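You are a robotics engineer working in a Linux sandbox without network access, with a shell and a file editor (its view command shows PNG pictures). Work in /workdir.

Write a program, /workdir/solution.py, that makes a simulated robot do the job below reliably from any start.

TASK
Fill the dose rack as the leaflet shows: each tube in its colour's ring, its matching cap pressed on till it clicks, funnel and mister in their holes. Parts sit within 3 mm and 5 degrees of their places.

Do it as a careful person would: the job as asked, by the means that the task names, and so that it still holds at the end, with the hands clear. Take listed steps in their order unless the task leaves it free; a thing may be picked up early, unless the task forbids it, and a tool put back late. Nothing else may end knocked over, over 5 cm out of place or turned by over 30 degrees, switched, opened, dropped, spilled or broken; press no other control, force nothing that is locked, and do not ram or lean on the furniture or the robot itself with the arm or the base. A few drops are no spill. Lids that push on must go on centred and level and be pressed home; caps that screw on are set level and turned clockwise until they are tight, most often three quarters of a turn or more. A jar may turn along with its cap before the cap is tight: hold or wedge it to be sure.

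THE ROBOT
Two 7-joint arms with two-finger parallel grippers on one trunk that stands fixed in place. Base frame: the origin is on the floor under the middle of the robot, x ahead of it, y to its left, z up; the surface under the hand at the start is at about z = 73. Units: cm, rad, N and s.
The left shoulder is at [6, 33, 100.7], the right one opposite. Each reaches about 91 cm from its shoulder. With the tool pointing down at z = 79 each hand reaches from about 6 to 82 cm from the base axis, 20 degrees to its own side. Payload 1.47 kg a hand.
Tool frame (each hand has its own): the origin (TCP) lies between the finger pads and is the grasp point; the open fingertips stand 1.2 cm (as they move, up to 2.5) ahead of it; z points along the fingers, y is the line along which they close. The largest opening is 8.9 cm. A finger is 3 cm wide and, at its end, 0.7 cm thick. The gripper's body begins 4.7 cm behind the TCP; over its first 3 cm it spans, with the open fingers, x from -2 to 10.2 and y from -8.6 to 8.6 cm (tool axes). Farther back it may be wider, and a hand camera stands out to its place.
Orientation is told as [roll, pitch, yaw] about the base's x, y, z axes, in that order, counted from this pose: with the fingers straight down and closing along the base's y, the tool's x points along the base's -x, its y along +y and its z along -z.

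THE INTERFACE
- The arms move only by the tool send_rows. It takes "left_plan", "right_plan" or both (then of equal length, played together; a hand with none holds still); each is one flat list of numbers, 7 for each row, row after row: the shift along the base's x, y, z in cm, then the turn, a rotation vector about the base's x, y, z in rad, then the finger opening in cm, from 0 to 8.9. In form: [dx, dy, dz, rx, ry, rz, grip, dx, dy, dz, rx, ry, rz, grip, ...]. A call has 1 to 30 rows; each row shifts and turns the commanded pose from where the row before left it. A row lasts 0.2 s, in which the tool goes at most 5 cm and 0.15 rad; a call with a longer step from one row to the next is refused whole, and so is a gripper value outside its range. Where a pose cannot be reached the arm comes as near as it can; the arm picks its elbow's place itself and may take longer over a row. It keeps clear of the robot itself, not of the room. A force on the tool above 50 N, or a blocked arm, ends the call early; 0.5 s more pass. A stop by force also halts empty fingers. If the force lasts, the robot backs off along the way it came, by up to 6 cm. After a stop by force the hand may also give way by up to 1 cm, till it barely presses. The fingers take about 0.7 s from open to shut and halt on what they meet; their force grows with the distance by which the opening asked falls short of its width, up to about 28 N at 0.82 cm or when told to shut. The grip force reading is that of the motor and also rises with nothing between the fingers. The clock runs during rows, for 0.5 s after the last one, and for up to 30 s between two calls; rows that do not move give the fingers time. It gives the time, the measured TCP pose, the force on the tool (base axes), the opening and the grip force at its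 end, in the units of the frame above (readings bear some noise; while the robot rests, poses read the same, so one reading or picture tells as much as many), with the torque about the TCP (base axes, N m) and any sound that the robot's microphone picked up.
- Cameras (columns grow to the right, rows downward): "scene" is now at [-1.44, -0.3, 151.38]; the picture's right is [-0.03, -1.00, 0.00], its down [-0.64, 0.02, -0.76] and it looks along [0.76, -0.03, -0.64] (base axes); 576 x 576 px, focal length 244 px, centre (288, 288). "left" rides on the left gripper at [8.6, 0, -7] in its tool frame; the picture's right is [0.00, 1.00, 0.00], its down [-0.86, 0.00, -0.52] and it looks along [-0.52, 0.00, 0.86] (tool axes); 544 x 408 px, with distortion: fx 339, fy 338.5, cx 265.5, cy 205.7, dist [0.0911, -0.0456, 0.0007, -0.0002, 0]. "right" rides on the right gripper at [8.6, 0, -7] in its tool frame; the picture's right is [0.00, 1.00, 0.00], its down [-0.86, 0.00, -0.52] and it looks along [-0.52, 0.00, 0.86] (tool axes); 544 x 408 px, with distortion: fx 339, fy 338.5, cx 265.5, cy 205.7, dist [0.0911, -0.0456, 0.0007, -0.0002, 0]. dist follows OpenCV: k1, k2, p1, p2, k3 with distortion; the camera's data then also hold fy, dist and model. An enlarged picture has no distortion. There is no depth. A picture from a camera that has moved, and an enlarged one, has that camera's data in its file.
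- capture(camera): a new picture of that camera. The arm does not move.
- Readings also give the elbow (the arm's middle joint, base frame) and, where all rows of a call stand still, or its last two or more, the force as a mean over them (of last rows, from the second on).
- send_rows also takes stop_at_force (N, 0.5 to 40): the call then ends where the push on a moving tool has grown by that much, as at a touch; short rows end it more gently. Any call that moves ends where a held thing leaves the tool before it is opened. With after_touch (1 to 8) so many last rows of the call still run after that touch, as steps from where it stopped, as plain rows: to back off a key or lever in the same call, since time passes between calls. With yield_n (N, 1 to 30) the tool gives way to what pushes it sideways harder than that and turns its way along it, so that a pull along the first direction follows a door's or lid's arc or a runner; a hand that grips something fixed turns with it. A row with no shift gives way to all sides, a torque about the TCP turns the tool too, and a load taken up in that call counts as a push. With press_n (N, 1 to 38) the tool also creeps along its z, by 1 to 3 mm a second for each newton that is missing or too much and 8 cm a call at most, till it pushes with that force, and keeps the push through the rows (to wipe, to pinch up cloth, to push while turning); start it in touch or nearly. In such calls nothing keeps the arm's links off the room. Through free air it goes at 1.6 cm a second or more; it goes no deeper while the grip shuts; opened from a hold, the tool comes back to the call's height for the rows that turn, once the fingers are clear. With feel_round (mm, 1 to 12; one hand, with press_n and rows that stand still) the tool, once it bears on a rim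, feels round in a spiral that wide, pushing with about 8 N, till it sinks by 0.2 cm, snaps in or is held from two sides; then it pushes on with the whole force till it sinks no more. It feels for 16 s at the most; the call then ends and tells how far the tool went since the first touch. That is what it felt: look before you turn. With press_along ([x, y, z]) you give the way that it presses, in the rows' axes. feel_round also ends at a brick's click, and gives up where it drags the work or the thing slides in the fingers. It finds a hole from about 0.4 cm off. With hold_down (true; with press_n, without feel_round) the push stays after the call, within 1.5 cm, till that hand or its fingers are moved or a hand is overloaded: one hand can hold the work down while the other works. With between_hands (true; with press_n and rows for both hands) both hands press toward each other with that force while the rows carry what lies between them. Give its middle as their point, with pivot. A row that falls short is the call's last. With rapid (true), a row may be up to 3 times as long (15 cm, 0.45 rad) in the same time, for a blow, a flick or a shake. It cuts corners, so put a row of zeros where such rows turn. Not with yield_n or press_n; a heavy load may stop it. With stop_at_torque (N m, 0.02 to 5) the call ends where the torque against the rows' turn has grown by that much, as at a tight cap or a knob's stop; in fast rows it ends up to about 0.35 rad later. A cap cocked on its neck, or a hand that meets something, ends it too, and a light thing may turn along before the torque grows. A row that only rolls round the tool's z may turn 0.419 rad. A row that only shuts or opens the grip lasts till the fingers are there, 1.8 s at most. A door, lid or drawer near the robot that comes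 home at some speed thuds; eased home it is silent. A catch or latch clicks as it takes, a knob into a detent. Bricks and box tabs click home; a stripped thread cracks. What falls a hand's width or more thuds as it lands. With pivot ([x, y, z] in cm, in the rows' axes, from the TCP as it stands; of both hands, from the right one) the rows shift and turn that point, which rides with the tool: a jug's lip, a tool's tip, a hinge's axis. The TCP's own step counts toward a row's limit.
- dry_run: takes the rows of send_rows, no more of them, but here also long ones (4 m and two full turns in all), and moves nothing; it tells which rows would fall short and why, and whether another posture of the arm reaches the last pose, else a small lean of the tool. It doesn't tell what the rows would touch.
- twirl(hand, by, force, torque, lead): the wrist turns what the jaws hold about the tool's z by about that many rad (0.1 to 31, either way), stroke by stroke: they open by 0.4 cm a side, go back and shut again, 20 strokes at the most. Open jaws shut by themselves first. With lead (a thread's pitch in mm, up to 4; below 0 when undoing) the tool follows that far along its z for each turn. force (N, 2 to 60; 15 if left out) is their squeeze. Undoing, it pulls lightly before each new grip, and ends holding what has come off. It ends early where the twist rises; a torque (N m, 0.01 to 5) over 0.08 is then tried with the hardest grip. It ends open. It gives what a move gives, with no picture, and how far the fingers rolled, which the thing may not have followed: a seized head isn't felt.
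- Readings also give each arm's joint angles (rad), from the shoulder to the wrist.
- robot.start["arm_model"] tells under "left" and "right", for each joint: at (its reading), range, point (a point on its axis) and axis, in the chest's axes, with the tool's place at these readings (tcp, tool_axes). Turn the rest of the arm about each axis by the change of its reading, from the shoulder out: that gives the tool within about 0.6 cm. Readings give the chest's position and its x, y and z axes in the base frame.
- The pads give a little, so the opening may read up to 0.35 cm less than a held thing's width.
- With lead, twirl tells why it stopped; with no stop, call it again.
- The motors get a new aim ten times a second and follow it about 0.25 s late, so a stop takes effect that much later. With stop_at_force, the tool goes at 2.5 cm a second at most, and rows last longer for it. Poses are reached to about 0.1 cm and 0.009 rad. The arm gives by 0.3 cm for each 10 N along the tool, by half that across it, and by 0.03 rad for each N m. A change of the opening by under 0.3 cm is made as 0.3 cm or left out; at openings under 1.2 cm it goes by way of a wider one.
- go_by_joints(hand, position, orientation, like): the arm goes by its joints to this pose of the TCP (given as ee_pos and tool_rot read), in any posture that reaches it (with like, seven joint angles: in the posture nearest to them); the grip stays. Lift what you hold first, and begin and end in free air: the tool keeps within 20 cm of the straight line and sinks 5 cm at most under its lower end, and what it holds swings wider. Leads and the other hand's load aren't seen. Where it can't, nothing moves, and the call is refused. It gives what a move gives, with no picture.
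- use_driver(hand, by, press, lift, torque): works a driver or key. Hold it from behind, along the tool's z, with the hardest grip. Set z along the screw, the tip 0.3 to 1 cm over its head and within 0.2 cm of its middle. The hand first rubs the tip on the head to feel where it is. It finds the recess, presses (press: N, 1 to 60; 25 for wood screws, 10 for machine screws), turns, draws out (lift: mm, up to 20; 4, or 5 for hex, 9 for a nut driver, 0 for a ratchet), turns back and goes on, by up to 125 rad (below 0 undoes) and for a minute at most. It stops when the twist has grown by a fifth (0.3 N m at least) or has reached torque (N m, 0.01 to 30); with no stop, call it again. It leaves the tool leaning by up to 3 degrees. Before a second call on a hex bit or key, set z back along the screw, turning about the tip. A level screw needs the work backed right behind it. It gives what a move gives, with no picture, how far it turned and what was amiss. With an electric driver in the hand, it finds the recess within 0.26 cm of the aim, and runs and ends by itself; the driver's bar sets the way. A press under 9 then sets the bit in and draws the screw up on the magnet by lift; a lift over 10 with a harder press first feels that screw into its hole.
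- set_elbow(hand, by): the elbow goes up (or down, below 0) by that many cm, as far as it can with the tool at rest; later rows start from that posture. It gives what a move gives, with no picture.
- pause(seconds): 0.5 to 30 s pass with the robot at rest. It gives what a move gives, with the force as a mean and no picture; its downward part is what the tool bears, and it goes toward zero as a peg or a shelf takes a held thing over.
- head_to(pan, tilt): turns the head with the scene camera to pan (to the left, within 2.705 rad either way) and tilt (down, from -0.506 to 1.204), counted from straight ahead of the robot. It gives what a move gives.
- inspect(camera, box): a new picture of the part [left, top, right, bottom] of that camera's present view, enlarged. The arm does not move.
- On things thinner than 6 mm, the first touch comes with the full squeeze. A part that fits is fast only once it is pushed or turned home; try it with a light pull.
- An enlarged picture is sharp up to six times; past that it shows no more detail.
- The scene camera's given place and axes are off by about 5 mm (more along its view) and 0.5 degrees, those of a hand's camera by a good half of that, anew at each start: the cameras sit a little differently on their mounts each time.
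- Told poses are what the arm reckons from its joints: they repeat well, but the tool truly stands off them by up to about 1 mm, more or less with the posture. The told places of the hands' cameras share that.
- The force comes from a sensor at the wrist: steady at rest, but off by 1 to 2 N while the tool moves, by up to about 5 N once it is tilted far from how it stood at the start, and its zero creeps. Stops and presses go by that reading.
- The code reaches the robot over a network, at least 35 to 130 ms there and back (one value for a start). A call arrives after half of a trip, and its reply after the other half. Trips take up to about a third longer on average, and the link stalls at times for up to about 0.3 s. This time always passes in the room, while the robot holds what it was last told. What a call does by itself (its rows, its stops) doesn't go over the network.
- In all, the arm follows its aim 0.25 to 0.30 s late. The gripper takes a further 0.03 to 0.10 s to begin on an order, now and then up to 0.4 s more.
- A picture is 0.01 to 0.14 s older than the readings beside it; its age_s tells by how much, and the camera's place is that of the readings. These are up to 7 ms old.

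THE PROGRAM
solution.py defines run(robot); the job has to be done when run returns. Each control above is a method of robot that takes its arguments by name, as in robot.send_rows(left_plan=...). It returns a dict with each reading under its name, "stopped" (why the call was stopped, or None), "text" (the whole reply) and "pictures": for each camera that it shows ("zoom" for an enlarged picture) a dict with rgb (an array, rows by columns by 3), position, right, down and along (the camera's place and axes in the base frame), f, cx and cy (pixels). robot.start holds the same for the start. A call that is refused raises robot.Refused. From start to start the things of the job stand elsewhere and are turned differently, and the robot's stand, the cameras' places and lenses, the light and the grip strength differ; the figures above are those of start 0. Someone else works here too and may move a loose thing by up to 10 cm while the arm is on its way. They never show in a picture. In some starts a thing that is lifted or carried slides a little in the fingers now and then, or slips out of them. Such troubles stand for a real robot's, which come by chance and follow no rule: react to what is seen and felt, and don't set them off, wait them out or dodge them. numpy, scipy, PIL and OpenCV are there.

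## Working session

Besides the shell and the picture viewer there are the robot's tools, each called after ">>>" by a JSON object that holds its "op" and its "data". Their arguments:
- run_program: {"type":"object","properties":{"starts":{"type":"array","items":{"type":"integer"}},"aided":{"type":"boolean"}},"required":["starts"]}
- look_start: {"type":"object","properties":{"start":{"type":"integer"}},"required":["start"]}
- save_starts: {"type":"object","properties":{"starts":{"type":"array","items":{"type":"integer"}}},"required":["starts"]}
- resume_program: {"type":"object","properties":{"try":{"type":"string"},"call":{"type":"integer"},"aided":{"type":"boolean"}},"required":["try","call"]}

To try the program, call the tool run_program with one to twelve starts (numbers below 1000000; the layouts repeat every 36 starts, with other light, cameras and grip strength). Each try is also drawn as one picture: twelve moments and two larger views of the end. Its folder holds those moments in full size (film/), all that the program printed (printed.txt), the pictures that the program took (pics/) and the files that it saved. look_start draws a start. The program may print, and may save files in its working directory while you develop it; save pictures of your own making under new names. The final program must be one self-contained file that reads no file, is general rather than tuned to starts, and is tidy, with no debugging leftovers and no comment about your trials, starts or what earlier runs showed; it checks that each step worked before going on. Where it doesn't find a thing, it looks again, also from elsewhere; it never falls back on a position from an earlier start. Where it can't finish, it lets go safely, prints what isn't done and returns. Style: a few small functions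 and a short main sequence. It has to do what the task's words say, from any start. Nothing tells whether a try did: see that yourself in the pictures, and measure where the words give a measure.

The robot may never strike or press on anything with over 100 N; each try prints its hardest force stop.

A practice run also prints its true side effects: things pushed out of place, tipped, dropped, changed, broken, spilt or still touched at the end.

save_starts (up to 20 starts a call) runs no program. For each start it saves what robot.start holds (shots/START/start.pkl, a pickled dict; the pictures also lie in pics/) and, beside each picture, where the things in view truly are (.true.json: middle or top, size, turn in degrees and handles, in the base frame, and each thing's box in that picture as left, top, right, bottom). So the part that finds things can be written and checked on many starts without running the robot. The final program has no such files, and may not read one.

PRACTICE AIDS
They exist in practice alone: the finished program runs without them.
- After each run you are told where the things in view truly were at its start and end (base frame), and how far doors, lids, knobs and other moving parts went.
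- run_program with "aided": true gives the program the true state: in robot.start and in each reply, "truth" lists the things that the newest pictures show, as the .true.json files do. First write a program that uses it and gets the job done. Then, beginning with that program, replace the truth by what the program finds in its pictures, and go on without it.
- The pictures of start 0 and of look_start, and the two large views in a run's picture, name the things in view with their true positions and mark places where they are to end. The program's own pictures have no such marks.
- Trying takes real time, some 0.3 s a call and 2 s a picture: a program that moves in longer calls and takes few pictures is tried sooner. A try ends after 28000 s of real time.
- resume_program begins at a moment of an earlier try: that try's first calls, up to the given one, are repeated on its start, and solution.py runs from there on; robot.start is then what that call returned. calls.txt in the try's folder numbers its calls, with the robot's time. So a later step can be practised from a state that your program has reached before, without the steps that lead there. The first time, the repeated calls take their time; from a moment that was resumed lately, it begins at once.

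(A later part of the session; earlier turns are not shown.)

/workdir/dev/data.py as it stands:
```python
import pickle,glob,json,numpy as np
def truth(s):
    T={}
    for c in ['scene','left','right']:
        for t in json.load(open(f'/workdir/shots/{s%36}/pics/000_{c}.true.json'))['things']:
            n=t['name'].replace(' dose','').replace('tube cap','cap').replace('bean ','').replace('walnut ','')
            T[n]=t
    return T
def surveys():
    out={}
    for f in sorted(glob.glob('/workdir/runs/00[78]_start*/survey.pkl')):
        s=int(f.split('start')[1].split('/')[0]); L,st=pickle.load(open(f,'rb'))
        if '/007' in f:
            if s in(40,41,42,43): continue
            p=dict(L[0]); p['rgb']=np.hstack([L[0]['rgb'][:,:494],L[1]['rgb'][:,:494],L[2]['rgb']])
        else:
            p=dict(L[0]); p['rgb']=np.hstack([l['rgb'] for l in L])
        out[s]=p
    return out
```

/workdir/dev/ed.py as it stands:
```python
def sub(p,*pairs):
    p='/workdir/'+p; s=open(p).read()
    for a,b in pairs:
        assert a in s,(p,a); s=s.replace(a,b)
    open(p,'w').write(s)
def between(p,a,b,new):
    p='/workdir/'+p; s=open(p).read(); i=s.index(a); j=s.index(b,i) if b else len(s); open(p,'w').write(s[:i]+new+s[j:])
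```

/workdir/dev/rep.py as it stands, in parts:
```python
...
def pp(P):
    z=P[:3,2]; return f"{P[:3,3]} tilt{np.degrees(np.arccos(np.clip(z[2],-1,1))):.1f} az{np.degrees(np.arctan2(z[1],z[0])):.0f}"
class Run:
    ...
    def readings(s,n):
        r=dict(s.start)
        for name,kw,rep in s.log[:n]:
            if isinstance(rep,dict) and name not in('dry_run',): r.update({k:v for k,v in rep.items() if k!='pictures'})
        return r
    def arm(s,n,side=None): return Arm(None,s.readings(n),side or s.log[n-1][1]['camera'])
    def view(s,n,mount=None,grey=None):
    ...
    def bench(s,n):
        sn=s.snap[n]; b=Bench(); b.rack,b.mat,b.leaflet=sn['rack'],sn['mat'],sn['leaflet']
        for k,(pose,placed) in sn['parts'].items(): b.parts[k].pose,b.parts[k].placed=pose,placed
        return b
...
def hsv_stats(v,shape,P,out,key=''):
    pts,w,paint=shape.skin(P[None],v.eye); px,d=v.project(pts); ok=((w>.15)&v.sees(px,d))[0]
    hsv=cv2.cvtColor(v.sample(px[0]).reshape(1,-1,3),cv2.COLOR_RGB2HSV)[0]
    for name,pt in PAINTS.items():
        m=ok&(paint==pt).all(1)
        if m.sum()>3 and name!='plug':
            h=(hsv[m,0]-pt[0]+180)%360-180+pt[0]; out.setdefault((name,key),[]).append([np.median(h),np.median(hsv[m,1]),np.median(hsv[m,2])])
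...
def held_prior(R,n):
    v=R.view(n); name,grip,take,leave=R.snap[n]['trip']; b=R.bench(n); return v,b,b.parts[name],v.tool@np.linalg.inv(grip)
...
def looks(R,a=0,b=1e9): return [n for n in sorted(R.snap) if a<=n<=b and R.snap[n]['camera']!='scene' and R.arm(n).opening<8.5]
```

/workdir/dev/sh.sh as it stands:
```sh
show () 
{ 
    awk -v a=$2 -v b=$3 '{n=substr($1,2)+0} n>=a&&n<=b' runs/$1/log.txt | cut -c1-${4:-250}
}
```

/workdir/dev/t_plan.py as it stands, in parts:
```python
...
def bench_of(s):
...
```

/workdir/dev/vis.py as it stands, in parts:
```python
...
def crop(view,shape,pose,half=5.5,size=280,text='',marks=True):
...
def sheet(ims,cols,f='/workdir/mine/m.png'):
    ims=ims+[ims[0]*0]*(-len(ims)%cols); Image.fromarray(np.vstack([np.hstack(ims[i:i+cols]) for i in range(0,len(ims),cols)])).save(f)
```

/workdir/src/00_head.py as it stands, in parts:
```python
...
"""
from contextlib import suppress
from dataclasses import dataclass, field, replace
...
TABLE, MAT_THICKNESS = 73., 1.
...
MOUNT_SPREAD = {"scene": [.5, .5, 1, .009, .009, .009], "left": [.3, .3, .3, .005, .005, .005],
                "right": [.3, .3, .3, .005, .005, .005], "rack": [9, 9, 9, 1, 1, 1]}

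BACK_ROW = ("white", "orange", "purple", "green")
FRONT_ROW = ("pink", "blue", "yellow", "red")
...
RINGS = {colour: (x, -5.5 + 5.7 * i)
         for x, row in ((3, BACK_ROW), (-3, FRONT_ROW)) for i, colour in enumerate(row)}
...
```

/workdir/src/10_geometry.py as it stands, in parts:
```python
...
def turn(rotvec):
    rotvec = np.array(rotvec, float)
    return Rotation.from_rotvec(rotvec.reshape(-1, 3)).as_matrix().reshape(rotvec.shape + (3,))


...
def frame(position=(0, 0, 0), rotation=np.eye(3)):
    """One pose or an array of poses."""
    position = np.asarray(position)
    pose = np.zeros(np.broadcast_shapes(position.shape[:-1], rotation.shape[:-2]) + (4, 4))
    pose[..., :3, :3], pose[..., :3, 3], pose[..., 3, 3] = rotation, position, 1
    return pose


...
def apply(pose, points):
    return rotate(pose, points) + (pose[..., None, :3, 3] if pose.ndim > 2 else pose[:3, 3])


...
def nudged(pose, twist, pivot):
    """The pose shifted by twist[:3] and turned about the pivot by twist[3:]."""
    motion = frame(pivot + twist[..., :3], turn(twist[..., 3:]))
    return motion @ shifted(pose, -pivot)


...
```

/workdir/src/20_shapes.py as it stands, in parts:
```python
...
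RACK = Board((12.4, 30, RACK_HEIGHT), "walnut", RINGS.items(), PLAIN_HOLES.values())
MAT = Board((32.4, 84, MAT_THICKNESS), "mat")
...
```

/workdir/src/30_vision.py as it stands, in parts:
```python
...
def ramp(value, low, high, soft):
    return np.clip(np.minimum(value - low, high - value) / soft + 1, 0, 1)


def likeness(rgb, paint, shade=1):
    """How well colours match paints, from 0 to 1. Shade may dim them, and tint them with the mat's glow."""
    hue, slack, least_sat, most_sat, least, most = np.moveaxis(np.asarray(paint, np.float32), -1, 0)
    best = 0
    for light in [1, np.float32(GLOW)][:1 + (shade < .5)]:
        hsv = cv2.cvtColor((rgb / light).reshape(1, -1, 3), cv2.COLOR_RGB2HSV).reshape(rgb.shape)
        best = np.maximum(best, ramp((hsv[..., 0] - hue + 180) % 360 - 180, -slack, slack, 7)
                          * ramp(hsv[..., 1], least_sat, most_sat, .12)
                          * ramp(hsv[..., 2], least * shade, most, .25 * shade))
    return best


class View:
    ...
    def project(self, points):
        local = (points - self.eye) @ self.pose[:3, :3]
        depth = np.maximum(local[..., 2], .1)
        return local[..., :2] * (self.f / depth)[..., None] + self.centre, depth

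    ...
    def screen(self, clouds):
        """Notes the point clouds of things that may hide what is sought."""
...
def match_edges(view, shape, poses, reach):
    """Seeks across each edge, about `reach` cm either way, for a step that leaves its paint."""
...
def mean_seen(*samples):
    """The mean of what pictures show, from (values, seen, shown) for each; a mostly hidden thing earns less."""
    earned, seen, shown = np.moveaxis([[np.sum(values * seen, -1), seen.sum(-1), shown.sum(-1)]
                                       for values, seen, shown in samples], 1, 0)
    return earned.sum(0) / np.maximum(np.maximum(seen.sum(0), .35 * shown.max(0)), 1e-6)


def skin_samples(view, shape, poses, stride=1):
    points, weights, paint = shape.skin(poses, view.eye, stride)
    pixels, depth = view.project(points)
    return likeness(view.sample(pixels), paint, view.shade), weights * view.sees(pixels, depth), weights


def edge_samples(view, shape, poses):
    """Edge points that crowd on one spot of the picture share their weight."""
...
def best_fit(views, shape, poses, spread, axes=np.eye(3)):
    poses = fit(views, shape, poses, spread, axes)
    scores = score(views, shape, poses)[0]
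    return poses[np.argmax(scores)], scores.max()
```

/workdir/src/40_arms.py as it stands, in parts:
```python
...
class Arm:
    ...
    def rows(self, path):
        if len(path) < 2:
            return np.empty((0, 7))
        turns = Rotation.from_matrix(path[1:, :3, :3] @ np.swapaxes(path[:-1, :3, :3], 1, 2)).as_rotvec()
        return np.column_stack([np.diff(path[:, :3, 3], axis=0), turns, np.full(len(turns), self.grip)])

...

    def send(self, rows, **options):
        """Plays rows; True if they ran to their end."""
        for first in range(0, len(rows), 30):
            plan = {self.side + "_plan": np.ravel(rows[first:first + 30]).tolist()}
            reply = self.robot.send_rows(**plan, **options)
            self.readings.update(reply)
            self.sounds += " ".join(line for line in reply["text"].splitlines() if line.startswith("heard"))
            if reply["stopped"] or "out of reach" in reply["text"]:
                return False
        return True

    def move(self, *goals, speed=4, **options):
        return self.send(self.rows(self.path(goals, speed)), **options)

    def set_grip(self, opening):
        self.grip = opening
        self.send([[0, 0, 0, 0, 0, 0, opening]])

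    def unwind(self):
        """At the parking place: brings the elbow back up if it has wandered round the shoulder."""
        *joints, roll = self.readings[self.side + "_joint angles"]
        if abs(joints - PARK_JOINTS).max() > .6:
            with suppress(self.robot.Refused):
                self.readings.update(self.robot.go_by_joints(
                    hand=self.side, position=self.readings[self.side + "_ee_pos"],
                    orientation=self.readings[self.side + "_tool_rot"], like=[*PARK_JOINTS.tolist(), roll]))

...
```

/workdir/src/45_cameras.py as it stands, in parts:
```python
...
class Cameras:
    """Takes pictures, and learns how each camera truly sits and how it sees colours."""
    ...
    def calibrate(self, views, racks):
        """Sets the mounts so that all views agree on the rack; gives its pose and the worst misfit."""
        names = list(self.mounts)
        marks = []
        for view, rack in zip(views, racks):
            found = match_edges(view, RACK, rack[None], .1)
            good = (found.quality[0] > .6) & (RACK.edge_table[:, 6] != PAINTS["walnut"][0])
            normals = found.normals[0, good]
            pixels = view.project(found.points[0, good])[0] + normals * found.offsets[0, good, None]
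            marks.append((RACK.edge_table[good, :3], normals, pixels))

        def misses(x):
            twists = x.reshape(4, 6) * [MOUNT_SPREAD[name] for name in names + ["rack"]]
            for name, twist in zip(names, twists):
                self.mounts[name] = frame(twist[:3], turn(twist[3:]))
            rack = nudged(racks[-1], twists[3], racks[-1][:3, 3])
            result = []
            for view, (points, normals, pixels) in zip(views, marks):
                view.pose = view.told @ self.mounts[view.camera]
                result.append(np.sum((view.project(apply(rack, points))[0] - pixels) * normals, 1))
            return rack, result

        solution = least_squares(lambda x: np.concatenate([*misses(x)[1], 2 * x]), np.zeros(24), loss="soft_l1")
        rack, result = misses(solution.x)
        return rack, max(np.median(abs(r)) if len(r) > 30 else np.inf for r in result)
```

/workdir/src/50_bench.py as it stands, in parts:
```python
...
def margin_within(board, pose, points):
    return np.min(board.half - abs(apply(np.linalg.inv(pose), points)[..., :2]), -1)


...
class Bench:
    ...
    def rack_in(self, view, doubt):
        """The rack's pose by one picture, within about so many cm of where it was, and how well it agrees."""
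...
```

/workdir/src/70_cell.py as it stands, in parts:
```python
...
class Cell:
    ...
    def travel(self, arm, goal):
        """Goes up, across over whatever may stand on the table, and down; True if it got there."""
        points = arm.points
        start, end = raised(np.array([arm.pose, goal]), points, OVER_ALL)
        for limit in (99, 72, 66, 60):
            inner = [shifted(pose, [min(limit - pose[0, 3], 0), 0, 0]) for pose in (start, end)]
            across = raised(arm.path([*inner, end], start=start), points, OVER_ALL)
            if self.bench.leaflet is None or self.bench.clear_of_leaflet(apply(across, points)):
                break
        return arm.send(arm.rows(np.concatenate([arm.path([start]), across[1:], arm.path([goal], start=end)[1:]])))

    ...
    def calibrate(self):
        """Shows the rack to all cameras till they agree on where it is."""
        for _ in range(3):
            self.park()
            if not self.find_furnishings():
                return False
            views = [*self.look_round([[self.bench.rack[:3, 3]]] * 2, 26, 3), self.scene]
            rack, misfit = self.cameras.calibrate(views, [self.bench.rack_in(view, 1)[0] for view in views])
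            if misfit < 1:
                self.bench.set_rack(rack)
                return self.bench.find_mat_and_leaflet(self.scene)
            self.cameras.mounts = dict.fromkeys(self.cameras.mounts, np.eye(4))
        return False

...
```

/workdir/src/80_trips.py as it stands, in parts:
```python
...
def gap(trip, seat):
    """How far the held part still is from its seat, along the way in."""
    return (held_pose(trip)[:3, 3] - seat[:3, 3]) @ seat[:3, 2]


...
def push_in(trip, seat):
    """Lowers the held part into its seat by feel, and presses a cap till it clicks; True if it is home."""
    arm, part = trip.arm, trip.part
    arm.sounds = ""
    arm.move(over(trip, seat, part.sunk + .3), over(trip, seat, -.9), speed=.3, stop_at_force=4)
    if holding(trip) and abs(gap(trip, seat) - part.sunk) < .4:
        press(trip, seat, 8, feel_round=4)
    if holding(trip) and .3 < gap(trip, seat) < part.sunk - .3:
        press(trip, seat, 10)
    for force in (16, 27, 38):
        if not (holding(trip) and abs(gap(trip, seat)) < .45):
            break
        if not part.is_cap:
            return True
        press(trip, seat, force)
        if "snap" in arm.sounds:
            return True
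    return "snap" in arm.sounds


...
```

View /workdir/runs/011_start6/film.png

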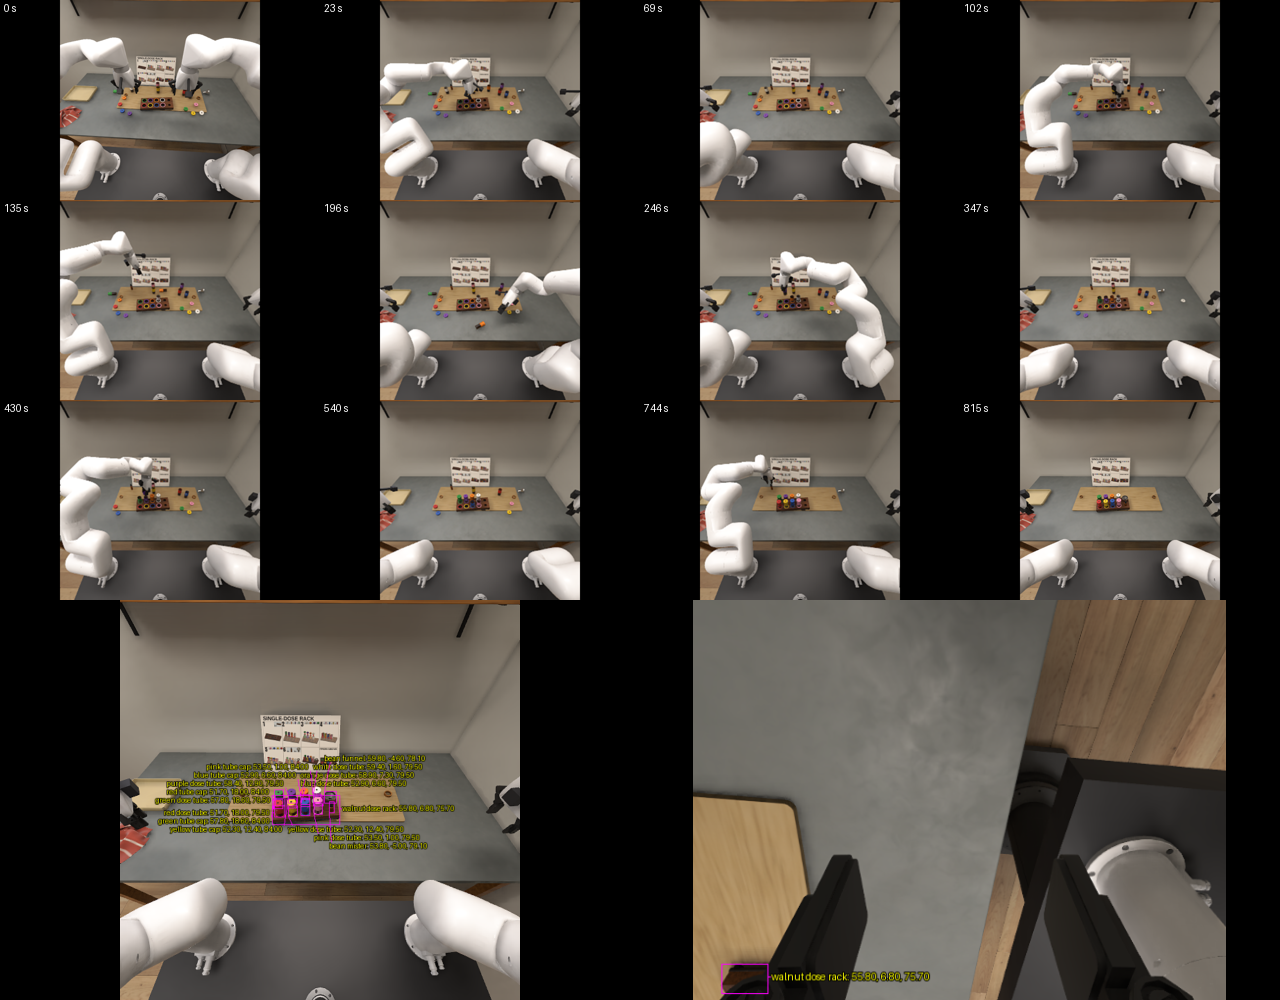

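```bash
cd /workdir; cp solution.py mine/ok_011.py; . dev/sh.sh; show 011_start6 149 165 330; show 011_start6 369 378 260; grep calibrated runs/011_start3/log.txt
```

```text
[149 t299 r303] TRIP white cap left c5.3 beta10 grip[0.28 0.   3.34] from [ 49.18 -33.73  73.71] tilt24.5 az-179 stop None
[151 t308 r307]   confirm True [ 49.2  -33.77  73.65] tilt25.5 az180 0.98
[153 t315 r312]    send l {'stop_at_force': 5}  [47.47, -33.78, 76.58] F [0.1, -0.1, 0.5] o 5.2 []
[154 t316 r314]   fetch True 3.88 [-0.32 -0.    3.4 ] tilt170.0 az1
[155 t318 r317]    send l {}  [47.1, -34.87, 89.6] F [0.1, -0.2, 0.0] o 3.88 ['left hand out of reach, approached as far as the arm can: row 5 (row 5: the arm is stretched; short by 0.8 cm and 0.0 rad)']
[155 t318 r317]   TRAVELFAIL
[156 t318 r317]    dry left hand would fall short: row 2, 3, 4, 5, 9, 10, 11, 12 (row 2: the arm is stretched; short by 4.1 cm and 0.0 rad; another posture of the arm reaches the last pose)
[157 t319 r319]    send l {}  [46.98, -34.78, 90.48] F [0.1, -0.3, -0.2] o 3.88 ['left hand out of reach, approached as far as the arm can: row 2 (row 2: the arm is stretched; short by 0.5 cm and 0.035 rad)']
[157 t319 r319]   TRAVELFAIL
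[158 t320 r320]    send l {}  [46.95, -34.75, 90.47] F [0.4, -0.1, 0.1] o 3.88 ['left hand out of reach, approached as far as the arm can: row 1 (row 1: the arm is stretched; short by 0.5 cm and 0.035 rad)']
[158 t320 r320]   TRAVELFAIL
[159 t321 r321]    send l {}  [46.87, -34.73, 90.53] F [0.0, -0.2, 0.0] o 3.88 ['left hand out of reach, approached as far as the arm can: row 1 (row 1: the arm is stretched; short by 0.4 cm and 0.0 rad)']
[159 t321 r321]   TOUCHED
[160 t322 r322]    send l {}  [46.96, -34.76, 90.48] F [0.0, -0.1, 0.4] o 5.17 ['heard: thud']
[160 t322 r322]   set down [ 48.15 -34.83  73.  ] tilt0.0 az0
[164 t328 r327]   rack s [55.87  6.83 77.51] tilt0.1 az-46 0.93
[164 t328 r327]   GONE scene ['white cap']
[369 t690 r778]    send r {'stop_at_force': 4}  [52.35, 12.07, 87.71] F [-0.6, -0.3, 0.6] o 3.88 []
[370 t690 r778]   grip True [ 0.39 -0.1   3.38] tilt170.1 az-178 0.56 | [ 0.35 -0.1   3.41] tilt170.5 az-178 0.57 |
[370 t690 r778]   rack r [55.94  6.83 77.61] tilt0.2 az-101 0.89
[370 t690 r778]   seat [52.4  12.32 83.13] tilt0.2 az-75 held [52.34 12.32 84.32] tilt0.2 az-107
[371 t692 r783]    send r {'stop_at_force': 4} STOP [52.52, 12.18, 86.55] F [-0.4, -0.5, 1.6] o 3.88 []
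[372 t695 r790]    send r {'press_n': 16}  [52.32, 12.48, 86.23] F [-4.9, -1.3, 15.2] o 3.88 []
[373 t697 r796]    send r {'press_n': 27}  [52.25, 12.58, 86.1] F [-10.7, -4.3, 27.4] o 3.88 ['heard: snap']
[373 t697 r796]   INSERT True gap -0.42 [52.21 12.83 82.71] tilt0.5 az-29
[27 t50 r36] calibrated [56.6  -2.49 77.31] tilt0.2 az-115 misfit 0.91 {'scene': (array([0.06, 0.25, 1.25]), array([-0.8 , -4.61,  2.73])), 'left': (array([-0.08, -0.07,  0.63]), array([ 0.78, -1.47,  3.53])), 'right': (array([0.04, 0.17, 0.41]), array([ 2.36,  2.09, -5.23]))}
```

```bash
cd /workdir; cat dev/vis.py; cat > /tmp/c.py <<'EOF'
exec(open('/workdir/dev/rep.py').read())
R=Run('011_start6')
for n in range(149,163):
    nm,kw,rep=R.log[n-1]
    print(n,nm,{k:(len(v)//7 if 'plan' in k else v) for k,v in kw.items()}, *( [rep.get('left_ee_pos'),rep.get('left_tool_rot'),rep.get('left_joint angles'),rep.get('left_elbow')] if nm=='send_rows' else []))
print(R.start['arm_model']['left'])
EOF
python /tmp/c.py
```

```text
import glob,json,sys,time
from PIL import Image
sys.path.insert(0,'/workdir/dev')
from data import truth,surveys
for f in sorted(glob.glob('/workdir/src/*.py')): exec(compile(open(f).read(),f,'exec'))
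def loadpic(f):
    p=json.load(open(f[:-4]+'.json')); im=np.array(Image.open(f).convert('RGB'))
    if 'dist' in p:
        K=np.array([[p['f'],0,p['cx']-.5],[0,p['fy'],p['cy']-.5],[0,0,1]]); K2=K.copy(); K2[1,1]=p['f']
        im=cv2.undistort(im,K,np.array(p['dist'],float),None,K2)
    p['rgb']=im; return p
def canvas(view,k=1): return cv2.resize(np.clip(view.rgb*120,0,255).astype(np.uint8),None,fx=k,fy=k,interpolation=cv2.INTER_CUBIC)
def draw(im,view,shape,pose,k=1,text=None,col=(0,255,255)):
    m=match_edges(view,shape,pose[None],.1); px=view.project(m.points[0])[0]
    for p,s,sh,q,o,sl in zip(px,m.seen[0],m.shown[0],m.quality[0],m.offsets[0],m.slack[0]):
        if sh and abs(p).max()<5000: cv2.circle(im,tuple(((p+.5)*k*16-8).astype(int)),int(10*max(1,k/1.5)),(col if q>.3 and abs(o)<sl else (255,0,255)) if s else (0,0,255),-1,cv2.LINE_AA,4)
    if text:
        p=view.project(apply(pose,shape.middle))[0]*k
        cv2.putText(im,text,(int(p[0])-20,int(p[1])+45),0,.4,(255,255,255),1,cv2.LINE_AA)
def survey_view(s,S={}):
    if not S: S.update(surveys())
    p=S[s]; v=View("scene",p,np.eye(4),1.)
    g=np.median(v.sample(v.project(grid(np.arange(32,42),np.arange(-35,35),[73]))[0]),0)
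    v=View("scene",p,np.eye(4),g); T=truth(s); b=Bench()
    R,sc=b.find_board(v,RACK,'walnut',77.5,np.arange(72)*np.pi/36,[2,2,1,.03,.03,.2])
    r=T['rack']; d=np.array(r['centre'])+1.75*R[:3,2]-R[:3,3]
    v=View("scene",p,frame(v.pose[:3,:3].T@d),g); b.rack=shifted(R,d); b.find_mat_and_leaflet(v)
    return v,b,T
def crop(view,shape,pose,half=5.5,size=280,text='',marks=True):
    p,d=view.project(apply(pose,shape.middle)); h=half*view.f/d; k=size/(2*h)
    import copy
    v=copy.copy(view); A=np.array([[k,0,(size-1)/2-k*p[0]],[0,k,(size-1)/2-k*p[1]]])
    im=cv2.warpAffine(np.clip(view.rgb*130,0,255).astype(np.uint8),A,(size,size),flags=cv2.INTER_CUBIC)
    if marks:
        m=match_edges(view,shape,pose[None],.1); px=view.project(m.points[0])[0]@A[:,:2].T+A[:,2]
        for p,s,sh,q,o,sl in zip(px,m.seen[0],m.shown[0],m.quality[0],m.offsets[0],m.slack[0]):
            if sh and abs(p).max()<5000: cv2.circle(im,tuple((p*16).astype(int)),12,((0,255,255) if q>.4 and abs(o)<sl else (255,0,255)) if s else (0,0,255),-1,cv2.LINE_AA,4)
    cv2.putText(im,text,(3,12),0,.42,(255,255,0),1,cv2.LINE_AA); return im
def sheet(ims,cols,f='/workdir/mine/m.png'):
    ims=ims+[ims[0]*0]*(-len(ims)%cols); Image.fromarray(np.vstack([np.hstack(ims[i:i+cols]) for i in range(0,len(ims),cols)])).save(f)
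149 dry_run {'left_plan': 30}
150 send_rows {'left_plan': 26} [45.2, -34.34, 86.46] [-0.129, 0.585, 2.833] [0.948, 1.213, 0.693, 0.703, -1.264, 1.257, 1.271] [20.1, 7.61, 107.17]
151 inspect {'camera': 'left', 'box': [0, 0, 544, 408]}
152 send_rows {'left_plan': 4} [47.26, -34.72, 86.6] [-0.136, 0.602, 2.829] [1.052, 1.361, 0.665, 0.379, -1.248, 1.288, 1.129] [17.8, 5.71, 102.71]
153 send_rows {'left_plan': 23, 'stop_at_force': 5} [47.47, -33.78, 76.58] [-0.127, 0.604, 2.834] [0.949, 1.372, 0.595, 0.66, -1.285, 1.1, 1.328] [20.79, 7.19, 102.21]
154 send_rows {'left_plan': 1} [47.46, -33.79, 76.6] [-0.127, 0.604, 2.834] [0.951, 1.372, 0.595, 0.66, -1.285, 1.1, 1.328] [20.79, 7.19, 102.21]
155 send_rows {'left_plan': 23} [47.1, -34.87, 89.6] [-0.126, 0.611, 2.829] [1.066, 1.321, 0.621, 0.37, -1.192, 1.304, 1.103] [17.59, 5.7, 103.8]
156 dry_run {'left_plan': 30}
157 send_rows {'left_plan': 2} [46.98, -34.78, 90.48] [-0.127, 0.611, 2.829] [1.059, 1.295, 0.62, 0.394, -1.189, 1.312, 1.107] [17.71, 5.91, 104.59]
158 send_rows {'left_plan': 1} [46.95, -34.75, 90.47] [-0.126, 0.607, 2.829] [1.077, 1.314, 0.602, 0.351, -1.168, 1.319, 1.087] [17.31, 5.7, 104.0]
159 send_rows {'left_plan': 1} [46.87, -34.73, 90.53] [-0.126, 0.606, 2.827] [1.1, 1.328, 0.532, 0.305, -1.096, 1.318, 1.063] [16.99, 5.49, 103.28]
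160 send_rows {'left_plan': 1} [46.96, -34.76, 90.48] [-0.126, 0.606, 2.827] [1.089, 1.312, 0.531, 0.342, -1.094, 1.307, 1.077] [17.31, 5.6, 103.81]
161 send_rows {'left_plan': 25} [31.96, 54.08, 102.0] [0.002, -0.001, -1.384] [-0.379, -0.51, -0.25, 2.351, -0.122, 1.29, 1.196] [-3.7, 30.6, 128.79]
162 inspect {'camera': 'scene', 'box': [30, 202, 202, 374]}
{'at': [1.4584, -0.68417, -0.8217, 2.10277, -0.48206, 1.54706, -2.36527], 'range': [[-3.05433, 3.05433], [-2.02458, 2.05949], [-3.05433, 3.05433], [-0.05236, 3.15905], [-3.05433, 3.05433], [-1.65806, 3.10669], [-3.05433, 3.05433]], 'point': [[6.0, 33.0, 0.0], [6.0, 33.0, 0.0], [3.92, 51.4, 22.71], [8.05, 49.08, 24.97], [35.13, 27.57, 31.07], [35.13, 27.57, 31.07], [40.57, 22.24, 21.39]], 'axis': [[0.0, 0.0, -1.0], [0.9937, 0.1122, 0.0], [0.0709, -0.628, -0.775], [0.6131, 0.6403, -0.4628], [-0.7141, 0.6997, 0.0222], [0.6999, 0.7142, 0.0007], [-0.0016, 0.0005, 1.0]], 'slides': [False, False, False, False, False, False, False], 'tcp': [40.6, 22.24, 6.41], 'tool_axes': [[-1.0, -0.0011, -0.0016], [-0.0011, 1.0, -0.0005], [0.0016, -0.0005, -1.0]]}
```

```bash
cd /workdir; cat > /tmp/d.py <<'EOF'
exec(open('/workdir/dev/rep.py').read())
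ims=[]
for nm,a,b in [('011_start6',196,210),('011_start6',219,230),('011_start6',384,396),('011_start3',333,344)]:
    R=Run(nm)
    for n in looks(R,a,b):
        v,B,p,P=held_prior(R,n)
        if abs(R.arm(n).opening-2*p.band[0])>.4: continue
        v.screen([]); q,m=best_fit([v],p.shape,P[None],[.3,.2,.15,.005,.01,.005],v.tool[:3,:3])
        e=mean_seen(edge_samples(v,p.shape,q[None]))[0]; s=mean_seen(skin_samples(v,p.shape,q[None]))[0]
        o={}; hsv_stats(v,p.shape,q,o); print(nm,n,p.name,round(m,2),round(e,2),round(s,2),{k[0]:np.round(x[0],2) for k,x in o.items()})
        ims.append(crop(v,p.shape,q,4.5,300,f'{n} {m:.2f}'))
sheet(ims,5)
EOF
python /tmp/d.py
```

```text
011_start6 199 orange cap 0.14 0.36 0.4 {'orange': array([17.89,  0.46,  0.8 ], dtype=float32)}
011_start6 202 orange cap 0.5 0.64 0.78 {'orange': array([18.75,  0.58,  0.7 ], dtype=float32)}
011_start6 205 orange cap 0.53 0.63 0.83 {'orange': array([19.34,  0.59,  0.71], dtype=float32)}
011_start6 222 purple cap 0.3 0.57 0.53 {'purple': array([279.1 ,   0.26,   0.56], dtype=float32)}
011_start6 225 purple cap 0.29 0.5 0.58 {'purple': array([278.81,   0.26,   0.58], dtype=float32)}
011_start6 387 red cap 0.14 0.38 0.36 {'red': array([3.03, 0.35, 0.75], dtype=float32)}
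011_start6 390 red cap 0.79 0.79 1.0 {'red': array([3.99, 0.74, 0.6 ], dtype=float32)}
011_start6 393 red cap 0.81 0.81 1.0 {'red': array([4.28, 0.74, 0.56], dtype=float32)}
011_start3 336 mister 0.33 0.39 0.85 {'amber': array([22.92,  0.79,  0.39], dtype=float32), 'black': array([22.63,  0.43,  0.06], dtype=float32)}
011_start3 339 mister 0.35 0.44 0.8 {'amber': array([21.4 ,  0.91,  0.35], dtype=float32), 'black': array([22.93,  0.46,  0.07], dtype=float32)}
```

View /workdir/mine/m.png

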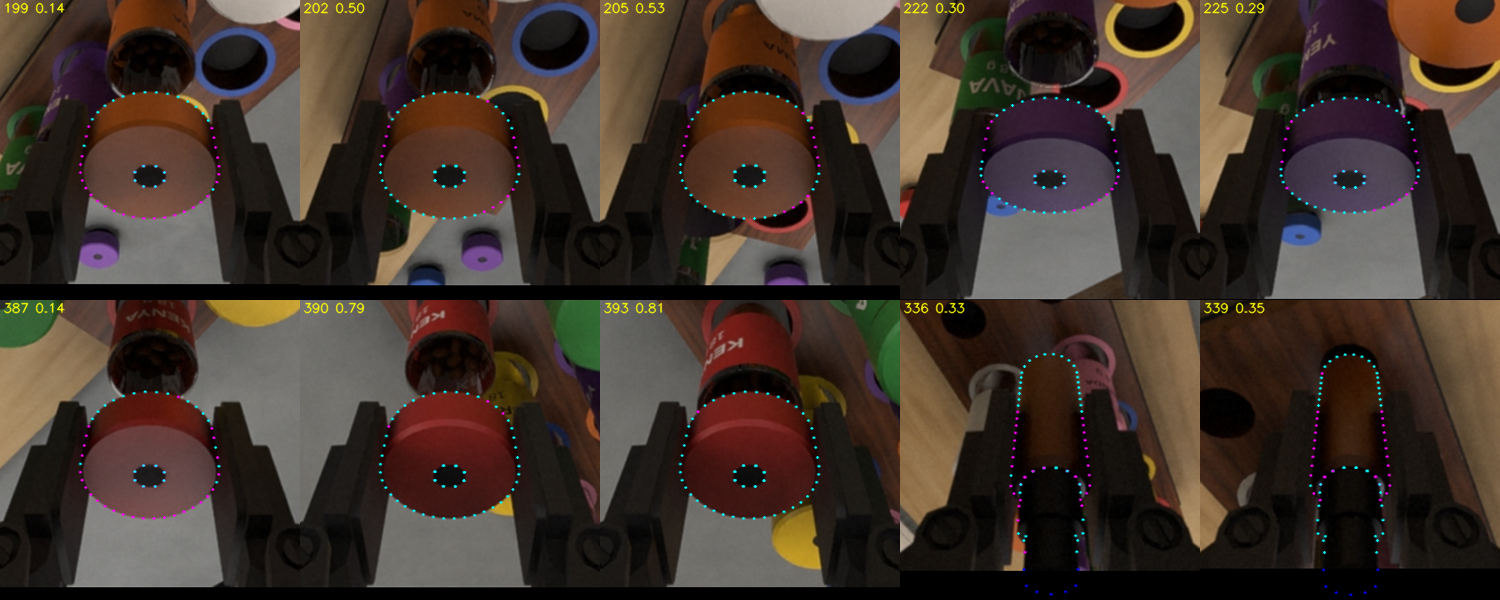

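```bash
cd /workdir; cat > /tmp/e.py <<'EOF'
exec(open('/workdir/dev/rep.py').read())
R=Run(sys.argv[1]); ns=sorted(R.snap)[:7]; print(ns,[R.snap[n]['camera'] for n in ns])
V=[R.view(n) for n in ns[1:]+ns[:1]]; B=R.bench(ns[1]); print('rack0',pp(B.rack))
rs=[B.rack_in(v,1) for v in V]
for v,r in zip(V,rs): print(v.camera,pp(r[0]),round(r[1],2),v.eye,v.f)
C=Cameras(None); rack,mis=C.calibrate(V,[r[0] for r in rs]); print(pp(rack),mis)
ims=[]
for v in V:
    f=match_edges(v,RACK,rack[None],.1); g=(f.quality[0]>.6); ring=RACK.edge_table[:,6]!=19
    rad=np.linalg.norm((RACK.edge_table[:,None,:2]-np.array(list(RINGS.values()))),axis=2).min(1)
    print(v.camera,(g&ring).sum(),'med',np.median(abs(f.offsets[0,g&ring])).round(2),'inner',np.median(f.offsets[0,g&ring&(rad<2)]).round(2),'outer',np.median(f.offsets[0,g&ring&(rad>2)]).round(2),'board',np.median(f.offsets[0,g&~ring]).round(2),'px/cm',round(v.f/np.linalg.norm(v.eye-rack[:3,3]),1))
EOF
python /tmp/e.py 011_start3; python /tmp/e.py 011_start6 | tail -8
```

```text
[7, 10, 13, 16, 20, 23, 26] ['scene', 'left', 'left', 'left', 'right', 'right', 'right']
rack0 [56.02 -2.86 78.49] tilt0.3 az65
left [56.52 -2.66 77.99] tilt0.2 az-92 0.92 [ 60.74  -7.69 103.74] 348.6
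left [56.69 -2.29 77.93] tilt0.2 az103 0.94 [ 59.51  10.26 100.72] 348.6
left [56.25 -2.52 77.89] tilt0.2 az-144 0.92 [ 44.12  -9.69 100.68] 348.6
right [56.9  -2.48 77.65] tilt0.2 az-159 0.87 [ 60.85  -7.61 103.69] 348.6
right [56.46 -2.33 77.61] tilt0.0 az-148 0.91 [ 49.34   4.19 102.65] 348.6
right [56.77 -2.22 77.54] tilt0.4 az174 0.9 [ 65.65   6.7  100.73] 348.6
scene [56.01 -2.86 78.5 ] tilt0.3 az63 0.93 [ -2.25   0.   149.97] 964.2
[56.6  -2.49 77.31] tilt0.2 az-115 0.9101512177552155
left 340 med 0.44 inner 0.2 outer 0.19 board 0.46 px/cm 13.1
left 329 med 0.63 inner 0.24 outer 0.33 board 0.72 px/cm 13.3
left 339 med 0.47 inner 0.36 outer 0.28 board 0.1 px/cm 13.0
right 338 med 0.89 inner 0.6 outer 0.06 board -0.39 px/cm 13.0
right 338 med 0.65 inner 0.48 outer 0.43 board -0.03 px/cm 13.0
right 350 med 0.42 inner 0.5 outer 0.28 board -0.32 px/cm 13.2
scene 364 med 0.29 inner 0.32 outer 0.25 board 0.07 px/cm 10.4
[55.83  6.82 77.58] tilt0.1 az133 0.31456045393477855
left 366 med 0.13 inner 0.09 outer 0.13 board -0.23 px/cm 13.8
left 347 med 0.16 inner 0.15 outer 0.14 board -0.37 px/cm 13.7
left 346 med 0.16 inner 0.21 outer 0.12 board -0.17 px/cm 13.8
right 339 med 0.17 inner 0.19 outer 0.14 board -0.17 px/cm 14.0
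right 344 med 0.22 inner 0.16 outer 0.3 board -0.0 px/cm 13.8
right 316 med 0.22 inner 0.2 outer 0.21 board -0.22 px/cm 13.9
scene 360 med 0.31 inner 0.33 outer 0.28 board -0.09 px/cm 10.3
```

```bash
cd /workdir; python - <<'EOF'
exec(open('/workdir/dev/ed.py').read())
between('src/45_cameras.py','        def misses(x):','        return rack, max(','''        def misses(x, wobble):
            twists = x[:24].reshape(4, 6) * [MOUNT_SPREAD[name] for name in names + ["rack"]]
            for name, twist in zip(names, twists):
                self.mounts[name] = frame(twist[:3], turn(twist[3:]))
            rack = nudged(racks[-1], twists[3], racks[-1][:3, 3])
            result = []
            for view, (points, normals, pixels), shift in zip(views, marks, x[24:].reshape(-1, 3) * wobble):
                view.pose = view.told @ self.mounts[view.camera]
                result.append(np.sum((view.project(apply(rack, points) + shift)[0] - pixels) * normals, 1))
            return rack, result

        solution = least_squares(lambda x: np.concatenate([*misses(x, ARM_WOBBLE)[1], x]),
                                 np.zeros(24 + 3 * len(views)), loss="soft_l1")
        rack, result = misses(solution.x, 0)
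''')
sub('src/00_head.py',('"rack": [9, 9, 9, 1, 1, 1]}\n','"rack": [9, 9, 9, 1, 1, 1]}\nARM_WOBBLE = .07\n'))
EOF
sed -n 40,75p src/45_cameras.py
cat > /tmp/e.py <<'EOF'
exec(open('/workdir/dev/rep.py').read())
for nm in sys.argv[1:]:
    R=Run(nm); ns=sorted(R.snap)[:7]
    V=[R.view(n) for n in ns[1:]+ns[:1]]; B=R.bench(ns[1]); rs=[B.rack_in(v,1) for v in V]
    print(nm,'true',truth(int(nm.split('start')[1])%36)['rack']['centre'])
    for ARM_WOBBLE in (1e-4,.04,.07,.12):
        for v in V: v.pose=v.told
        t0=time.time(); C=Cameras(None); rack,mis=C.calibrate(V,[r[0] for r in rs]); print(' ',ARM_WOBBLE,pp(rack),round(mis,2),*[np.r_[m[:3,3],1000*Rotation.from_matrix(m[:3,:3]).as_rotvec()].round(2) for m in list(C.mounts.values())[1:]],round(time.time()-t0,1))
EOF
python /tmp/e.py 011_start3 011_start6 010_start3 010_start10 010_start9 009_start0
```

```text
        """Sets the mounts so that all views agree on the rack; gives its pose and the worst misfit."""
        names = list(self.mounts)
        marks = []
        for view, rack in zip(views, racks):
            found = match_edges(view, RACK, rack[None], .1)
            good = (found.quality[0] > .6) & (RACK.edge_table[:, 6] != PAINTS["walnut"][0])
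            normals = found.normals[0, good]
            pixels = view.project(found.points[0, good])[0] + normals * found.offsets[0, good, None]
            marks.append((RACK.edge_table[good, :3], normals, pixels))

        def misses(x, wobble):
            twists = x[:24].reshape(4, 6) * [MOUNT_SPREAD[name] for name in names + ["rack"]]
            for name, twist in zip(names, twists):
                self.mounts[name] = frame(twist[:3], turn(twist[3:]))
            rack = nudged(racks[-1], twists[3], racks[-1][:3, 3])
            result = []
            for view, (points, normals, pixels), shift in zip(views, marks, x[24:].reshape(-1, 3) * wobble):
                view.pose = view.told @ self.mounts[view.camera]
                result.append(np.sum((view.project(apply(rack, points) + shift)[0] - pixels) * normals, 1))
            return rack, result

        solution = least_squares(lambda x: np.concatenate([*misses(x, ARM_WOBBLE)[1], x]),
                                 np.zeros(24 + 3 * len(views)), loss="soft_l1")
        rack, result = misses(solution.x, 0)
        return rack, max(np.median(abs(r)) if len(r) > 30 else np.inf for r in result)


011_start3 true [56.5, -2.5, 75.7]
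  0.0001 [56.59 -2.49 77.31] tilt0.2 az-121 0.9 [-0.08 -0.07  0.63  0.73 -1.53  3.66] [ 0.04  0.19  0.41  3.14  2.07 -5.18] 0.3
  0.04 [56.59 -2.49 77.49] tilt0.1 az156 1.11 [-0.16  0.11  0.52  4.96  1.43  0.08] [ 0.1   0.25  0.23  2.04  0.16 -0.21] 0.3
  0.07 [56.59 -2.47 77.62] tilt0.1 az155 0.95 [-0.15  0.17  0.39  4.95  1.33  0.01] [ 0.1   0.28  0.09  1.93  0.18 -0.16] 0.3
  0.12 [56.59 -2.46 77.71] tilt0.1 az154 1.01 [-0.14  0.2   0.3   4.93  1.31 -0.02] [ 0.09  0.29  0.01  1.87  0.17 -0.14] 0.3
011_start6 true [55.8, 6.8, 75.7]
  0.0001 [55.83  6.82 77.58] tilt0.1 az133 0.32 [ 0.07 -0.07  0.16  0.73 -0.33 -4.  ] [-0.09 -0.18  0.43  2.84 -3.14  0.12] 0.2
  0.04 [55.83  6.82 77.64] tilt0.1 az133 0.32 [ 0.07 -0.05  0.1   0.48 -0.48 -3.22] [-0.07 -0.14  0.38  3.74 -4.02  1.05] 0.3
  0.07 [55.83  6.82 77.71] tilt0.1 az134 0.32 [ 0.07 -0.03  0.03  0.34 -0.5  -3.21] [-0.07 -0.11  0.31  3.81 -3.98  1.08] 0.3
  0.12 [55.83  6.81 77.79] tilt0.1 az135 0.34 [ 0.06 -0.   -0.03  0.26 -0.52 -3.21] [-0.06 -0.08  0.23  3.84 -3.95  1.1 ] 0.2
010_start3 true [56.5, -2.5, 75.7]
  0.0001 [56.57 -2.48 77.48] tilt0.2 az-150 0.69 [-0.08  0.01  0.49  1.54 -1.31  0.04] [ 0.01  0.32  0.23  5.55  3.54 -4.6 ] 0.3
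  0.04 [56.57 -2.48 77.58] tilt0.1 az138 0.84 [-0.15  0.14  0.44  4.94  1.29 -0.38] [0.1  0.28 0.13 2.51 0.2  0.27] 0.4
  0.07 [56.57 -2.47 77.67] tilt0.1 az135 0.73 [-0.14  0.18  0.35  4.92  1.33 -0.41] [0.1  0.3  0.05 2.36 0.17 0.31] 0.3
  0.12 [56.57 -2.46 77.74] tilt0.1 az134 0.8 [-0.14  0.2   0.29  4.9   1.38 -0.42] [ 0.1   0.31 -0.01  2.29  0.15  0.32] 0.3
010_start10 true [51.4, -13.8, 75.7]
  0.0001 [ 51.39 -13.77  77.63] tilt0.1 az-158 0.3 [ 0.13  0.5  -0.09 -1.47  4.63  0.63] [-0.09 -0.18 -0.64  0.16  2.03 -1.86] 0.3
  0.04 [ 51.39 -13.78  77.57] tilt0.0 az-173 0.3 [ 0.17  0.47 -0.04 -1.82  3.09  1.5 ] [-0.1  -0.23 -0.58 -0.78  2.35  0.1 ] 0.3
  0.07 [ 51.4  -13.78  77.51] tilt0.0 az-172 0.29 [ 0.17  0.44  0.01 -1.89  3.01  1.51] [-0.1  -0.24 -0.52 -0.71  2.37  0.15] 0.3
  0.12 [ 51.4  -13.79  77.44] tilt0.0 az-172 0.36 [ 0.16  0.4   0.07 -1.9   2.97  1.53] [-0.1  -0.26 -0.45 -0.67  2.38  0.18] 0.3
010_start9 true [56.5, -7.5, 75.7]
  0.0001 [56.47 -7.47 77.66] tilt0.1 az-134 0.74 [-0.07 -0.05 -0.2  -0.73  1.86  0.97] [-0.11 -0.05  0.6   3.79  3.29 -1.22] 0.3
  0.04 [56.47 -7.45 77.73] tilt0.1 az65 1.02 [ 0.05  0.   -0.15 -0.34 -2.19  0.32] [-0.05 -0.09  0.47  1.42  1.58 -1.54] 0.3
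  0.07 [56.47 -7.45 77.8 ] tilt0.1 az66 0.92 [ 0.05  0.02 -0.21 -0.34 -2.3   0.3 ] [-0.05 -0.06  0.41  1.52  1.58 -1.54] 0.3
  0.12 [56.47 -7.45 77.87] tilt0.1 az67 0.94 [ 0.05  0.05 -0.27 -0.37 -2.33  0.27] [-0.05 -0.04  0.33  1.56  1.6  -1.55] 0.3Traceback (most recent call last):
  File "/tmp/e.py", line 3, in <module>
    R=Run(nm); ns=sorted(R.snap)[:7]
                  ~~~~~~^^^^^^^^
TypeError: 'NoneType' object is not iterable
```

```bash
cd /workdir; cat > /tmp/f.py <<'EOF'
exec(open('/workdir/dev/t_plan.py').read().split('if __name__')[0])
for s in range(36):
    T=truth(s); r=T['rack']
    if r['tilt']>.5 or abs(r['centre'][2]-75.7)>.05:
        b,_=bench_of(s); P=apply(b.rack,[[x,y,0] for x in(-6.2,6.2) for y in(-15,15)])
        print(s,r['centre'],r['yaw'],r['tilt'],'mat',b.mat[:2,3],margin_within(MAT,b.mat,P).round(1))
EOF
python /tmp/f.py
```

```text
1 [54.8, -6.8, 75.3] 174.0 2 mat [66.03131478  2.30963035] [ -9.3  11.9 -10.6  13.2]
2 [51.5, -22.5, 75.3] 0.0 2 mat [ 60.96495149 -12.28399093] [10.7 -8.3 10.7 -8.3]
4 [59.7, -14.7, 75.4] -163.0 2 mat [ 66.  -12.5] [-6.3 10.  -2.6  6.3]
7 [56.5, 6.7, 75.4] -172.0 2 mat [60.74729958  2.25041378] [-3.7  6.4 -2.1  4.7]
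15 [49.7, -4.8, 75.3] 1.0 2 mat [61.  -2.5] [ 12.4 -10.   12.6 -10.2]
19 [52.7, 1.2, 75.4] 28.0 2 mat [60.63867708  2.58564548] [ 8.  -2.1 13.8 -7.9]
21 [50.1, -14.1, 75.3] 4.0 2 mat [ 60.77071066 -12.56604305] [11.4 -8.9 12.4 -9.9]
22 [53.2, 13.9, 75.3] 1.0 2 mat [61.   7.5] [ 8.9 -6.5  9.1 -6.7]
24 [47.0, -23.4, 75.3] -3.0 2 mat [ 61.  -12.5] [ 15.5 -13.1  14.9 -12.5]
31 [60.9, -3.7, 75.3] 2.0 2 mat [66.   2.5] [ 6.1 -3.7  6.5 -4.1]
33 [45.9, -10.5, 75.3] -93.0 5 mat [61.  -2.5] [-5.9 -4.3  6.5  8.1]
35 [54.1, -11.7, 75.3] -8.0 2 mat [ 61.  -12.5] [ 9.1 -6.4  7.4 -4.7]
```

```bash
cd /workdir; python - <<'EOF'
exec(open('/workdir/dev/ed.py').read())
between('src/45_cameras.py','        solution = least_squares(','        return rack, max(','''        def costs(x, weight):
            rack, result = misses(x, ARM_WOBBLE)
            foot = apply(rack, RACK.hull)[:, 2].min() - TABLE
            return np.concatenate([*result, x, [weight * min(foot, foot - MAT_THICKNESS, key=abs)]])

        x = np.zeros(24 + 3 * len(views))
        for weight_of_ground in (0, 15):
            x = least_squares(costs, x, loss="soft_l1", args=[weight_of_ground]).x
        rack, result = misses(x, 0)
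''')
sub('src/45_cameras.py',('so that all views agree on the rack; gives','so that all views agree on the rack, and it stands on the ground; gives'),('stands on the ground; gives its pose and the worst misfit."""','stands on the ground.\n\n        Gives the rack\'s pose and the worst misfit in pixels.\n        """'))
sub('src/00_head.py',('ARM_WOBBLE = .07','ARM_WOBBLE = .05'))
sub('src/70_cell.py',('if misfit < 1:','if misfit < 2:'))
# glare
sub('src/30_vision.py',('ramp(hsv[..., 1], least_sat, most_sat, .12)','ramp(hsv[..., 1], least_sat * min(shade + .25, 1), most_sat, .12)'),
("Shade may dim them, and tint them with the mat's glow.","Shade may dim, pale or warm them."))
# following paths
between('src/40_arms.py','    def send(self','    def unwind(','''    def send(self, rows, **options):
        reply = self.robot.send_rows(**{self.side + "_plan": np.ravel(rows).tolist()}, **options)
        self.readings.update(reply)
        self.sounds += " ".join(line for line in reply["text"].splitlines() if line.startswith("heard"))
        return reply

    def follow(self, path, **options):
        """Goes along the poses, passing by any that lie just out of reach; True if it got to the last one."""
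        while len(path) > 1:
            reply = self.send(self.rows(path[:31]), **options)
            short = re.search(r"out of reach.*?row (\\d+)", reply["text"])
            path = path[min(int(short[1]) if short else 30, len(path) - 1):]
            if reply["stopped"] or short and (len(path) < 2 or np.linalg.norm((path[0] - self.pose)[:3, 3]) > 4):
                return False
            if short:
                path = np.concatenate([self.path(path[1:2])[:-1], path[1:]])
        return True

    def move(self, *goals, speed=4, **options):
        return self.follow(self.path(goals, speed), **options)

    def set_grip(self, opening):
        self.grip = opening
        self.send([0, 0, 0, 0, 0, 0, opening])

''')
sub('src/40_arms.py',("""        if len(path) < 2:
            return np.empty((0, 7))
        turns""","        turns"))
sub('src/00_head.py',("from contextlib","import re\nfrom contextlib"))
sub('src/70_cell.py',("arm.send(arm.rows(np.concatenate([arm.path([start]), across[1:], arm.path([goal], start=end)[1:]])))","arm.follow(np.concatenate([arm.path([start]), across[1:], arm.path([goal], start=end)[1:]]))"))
sub('src/80_trips.py',("abs(gap(trip, seat)) < .45):","-.8 < gap(trip, seat) < .45):"))
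EOF
sed -i 's/(1e-4,.04,.07,.12)/(.05,)/' /tmp/e.py; python /tmp/e.py 011_start3 011_start6 010_start3 010_start10 010_start9; python /tmp/d.py | cut -c1-50
```

```text
011_start3 true [56.5, -2.5, 75.7]
  0.05 [56.59 -2.48 77.52] tilt0.1 az155 1.05 [-0.15  0.13  0.49  4.97  1.37  0.05] [ 0.1   0.25  0.19  1.99  0.17 -0.18] 0.4
011_start6 true [55.8, 6.8, 75.7]
  0.05 [55.83  6.82 77.54] tilt0.1 az134 0.32 [ 0.07 -0.09  0.19  0.46 -0.45 -3.27] [-0.07 -0.17  0.47  3.78 -3.92  1.03] 0.4
010_start3 true [56.5, -2.5, 75.7]
  0.05 [56.57 -2.48 77.54] tilt0.1 az136 0.82 [-0.15  0.12  0.48  4.96  1.3  -0.4 ] [0.09 0.25 0.17 2.43 0.19 0.29] 0.4
010_start10 true [51.4, -13.8, 75.7]
  0.05 [ 51.4  -13.78  77.52] tilt0.0 az-172 0.29 [ 0.17  0.44  0.   -1.85  3.04  1.52] [-0.1  -0.24 -0.53 -0.74  2.36  0.14] 0.3
010_start9 true [56.5, -7.5, 75.7]
  0.05 [56.48 -7.46 77.55] tilt0.1 az58 1.1 [ 0.05 -0.07  0.01 -0.24 -2.19  0.28] [-0.05 -0.17  0.63  1.44  1.57 -1.59] 0.6
011_start6 199 orange cap 0.5 0.62 0.81 {'orange':
011_start6 202 orange cap 0.62 0.7 0.89 {'orange':
011_start6 205 orange cap 0.66 0.71 0.93 {'orange'
011_start6 222 purple cap 0.69 0.75 0.92 {'purple'
011_start6 225 purple cap 0.67 0.72 0.94 {'purple'
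011_start6 387 red cap 0.64 0.69 0.92 {'red': arra
011_start6 390 red cap 0.76 0.76 1.0 {'red': array
011_start6 393 red cap 0.79 0.79 1.0 {'red': array
011_start3 336 mister 0.31 0.37 0.84 {'amber': arr
011_start3 339 mister 0.35 0.45 0.79 {'amber': arr
```

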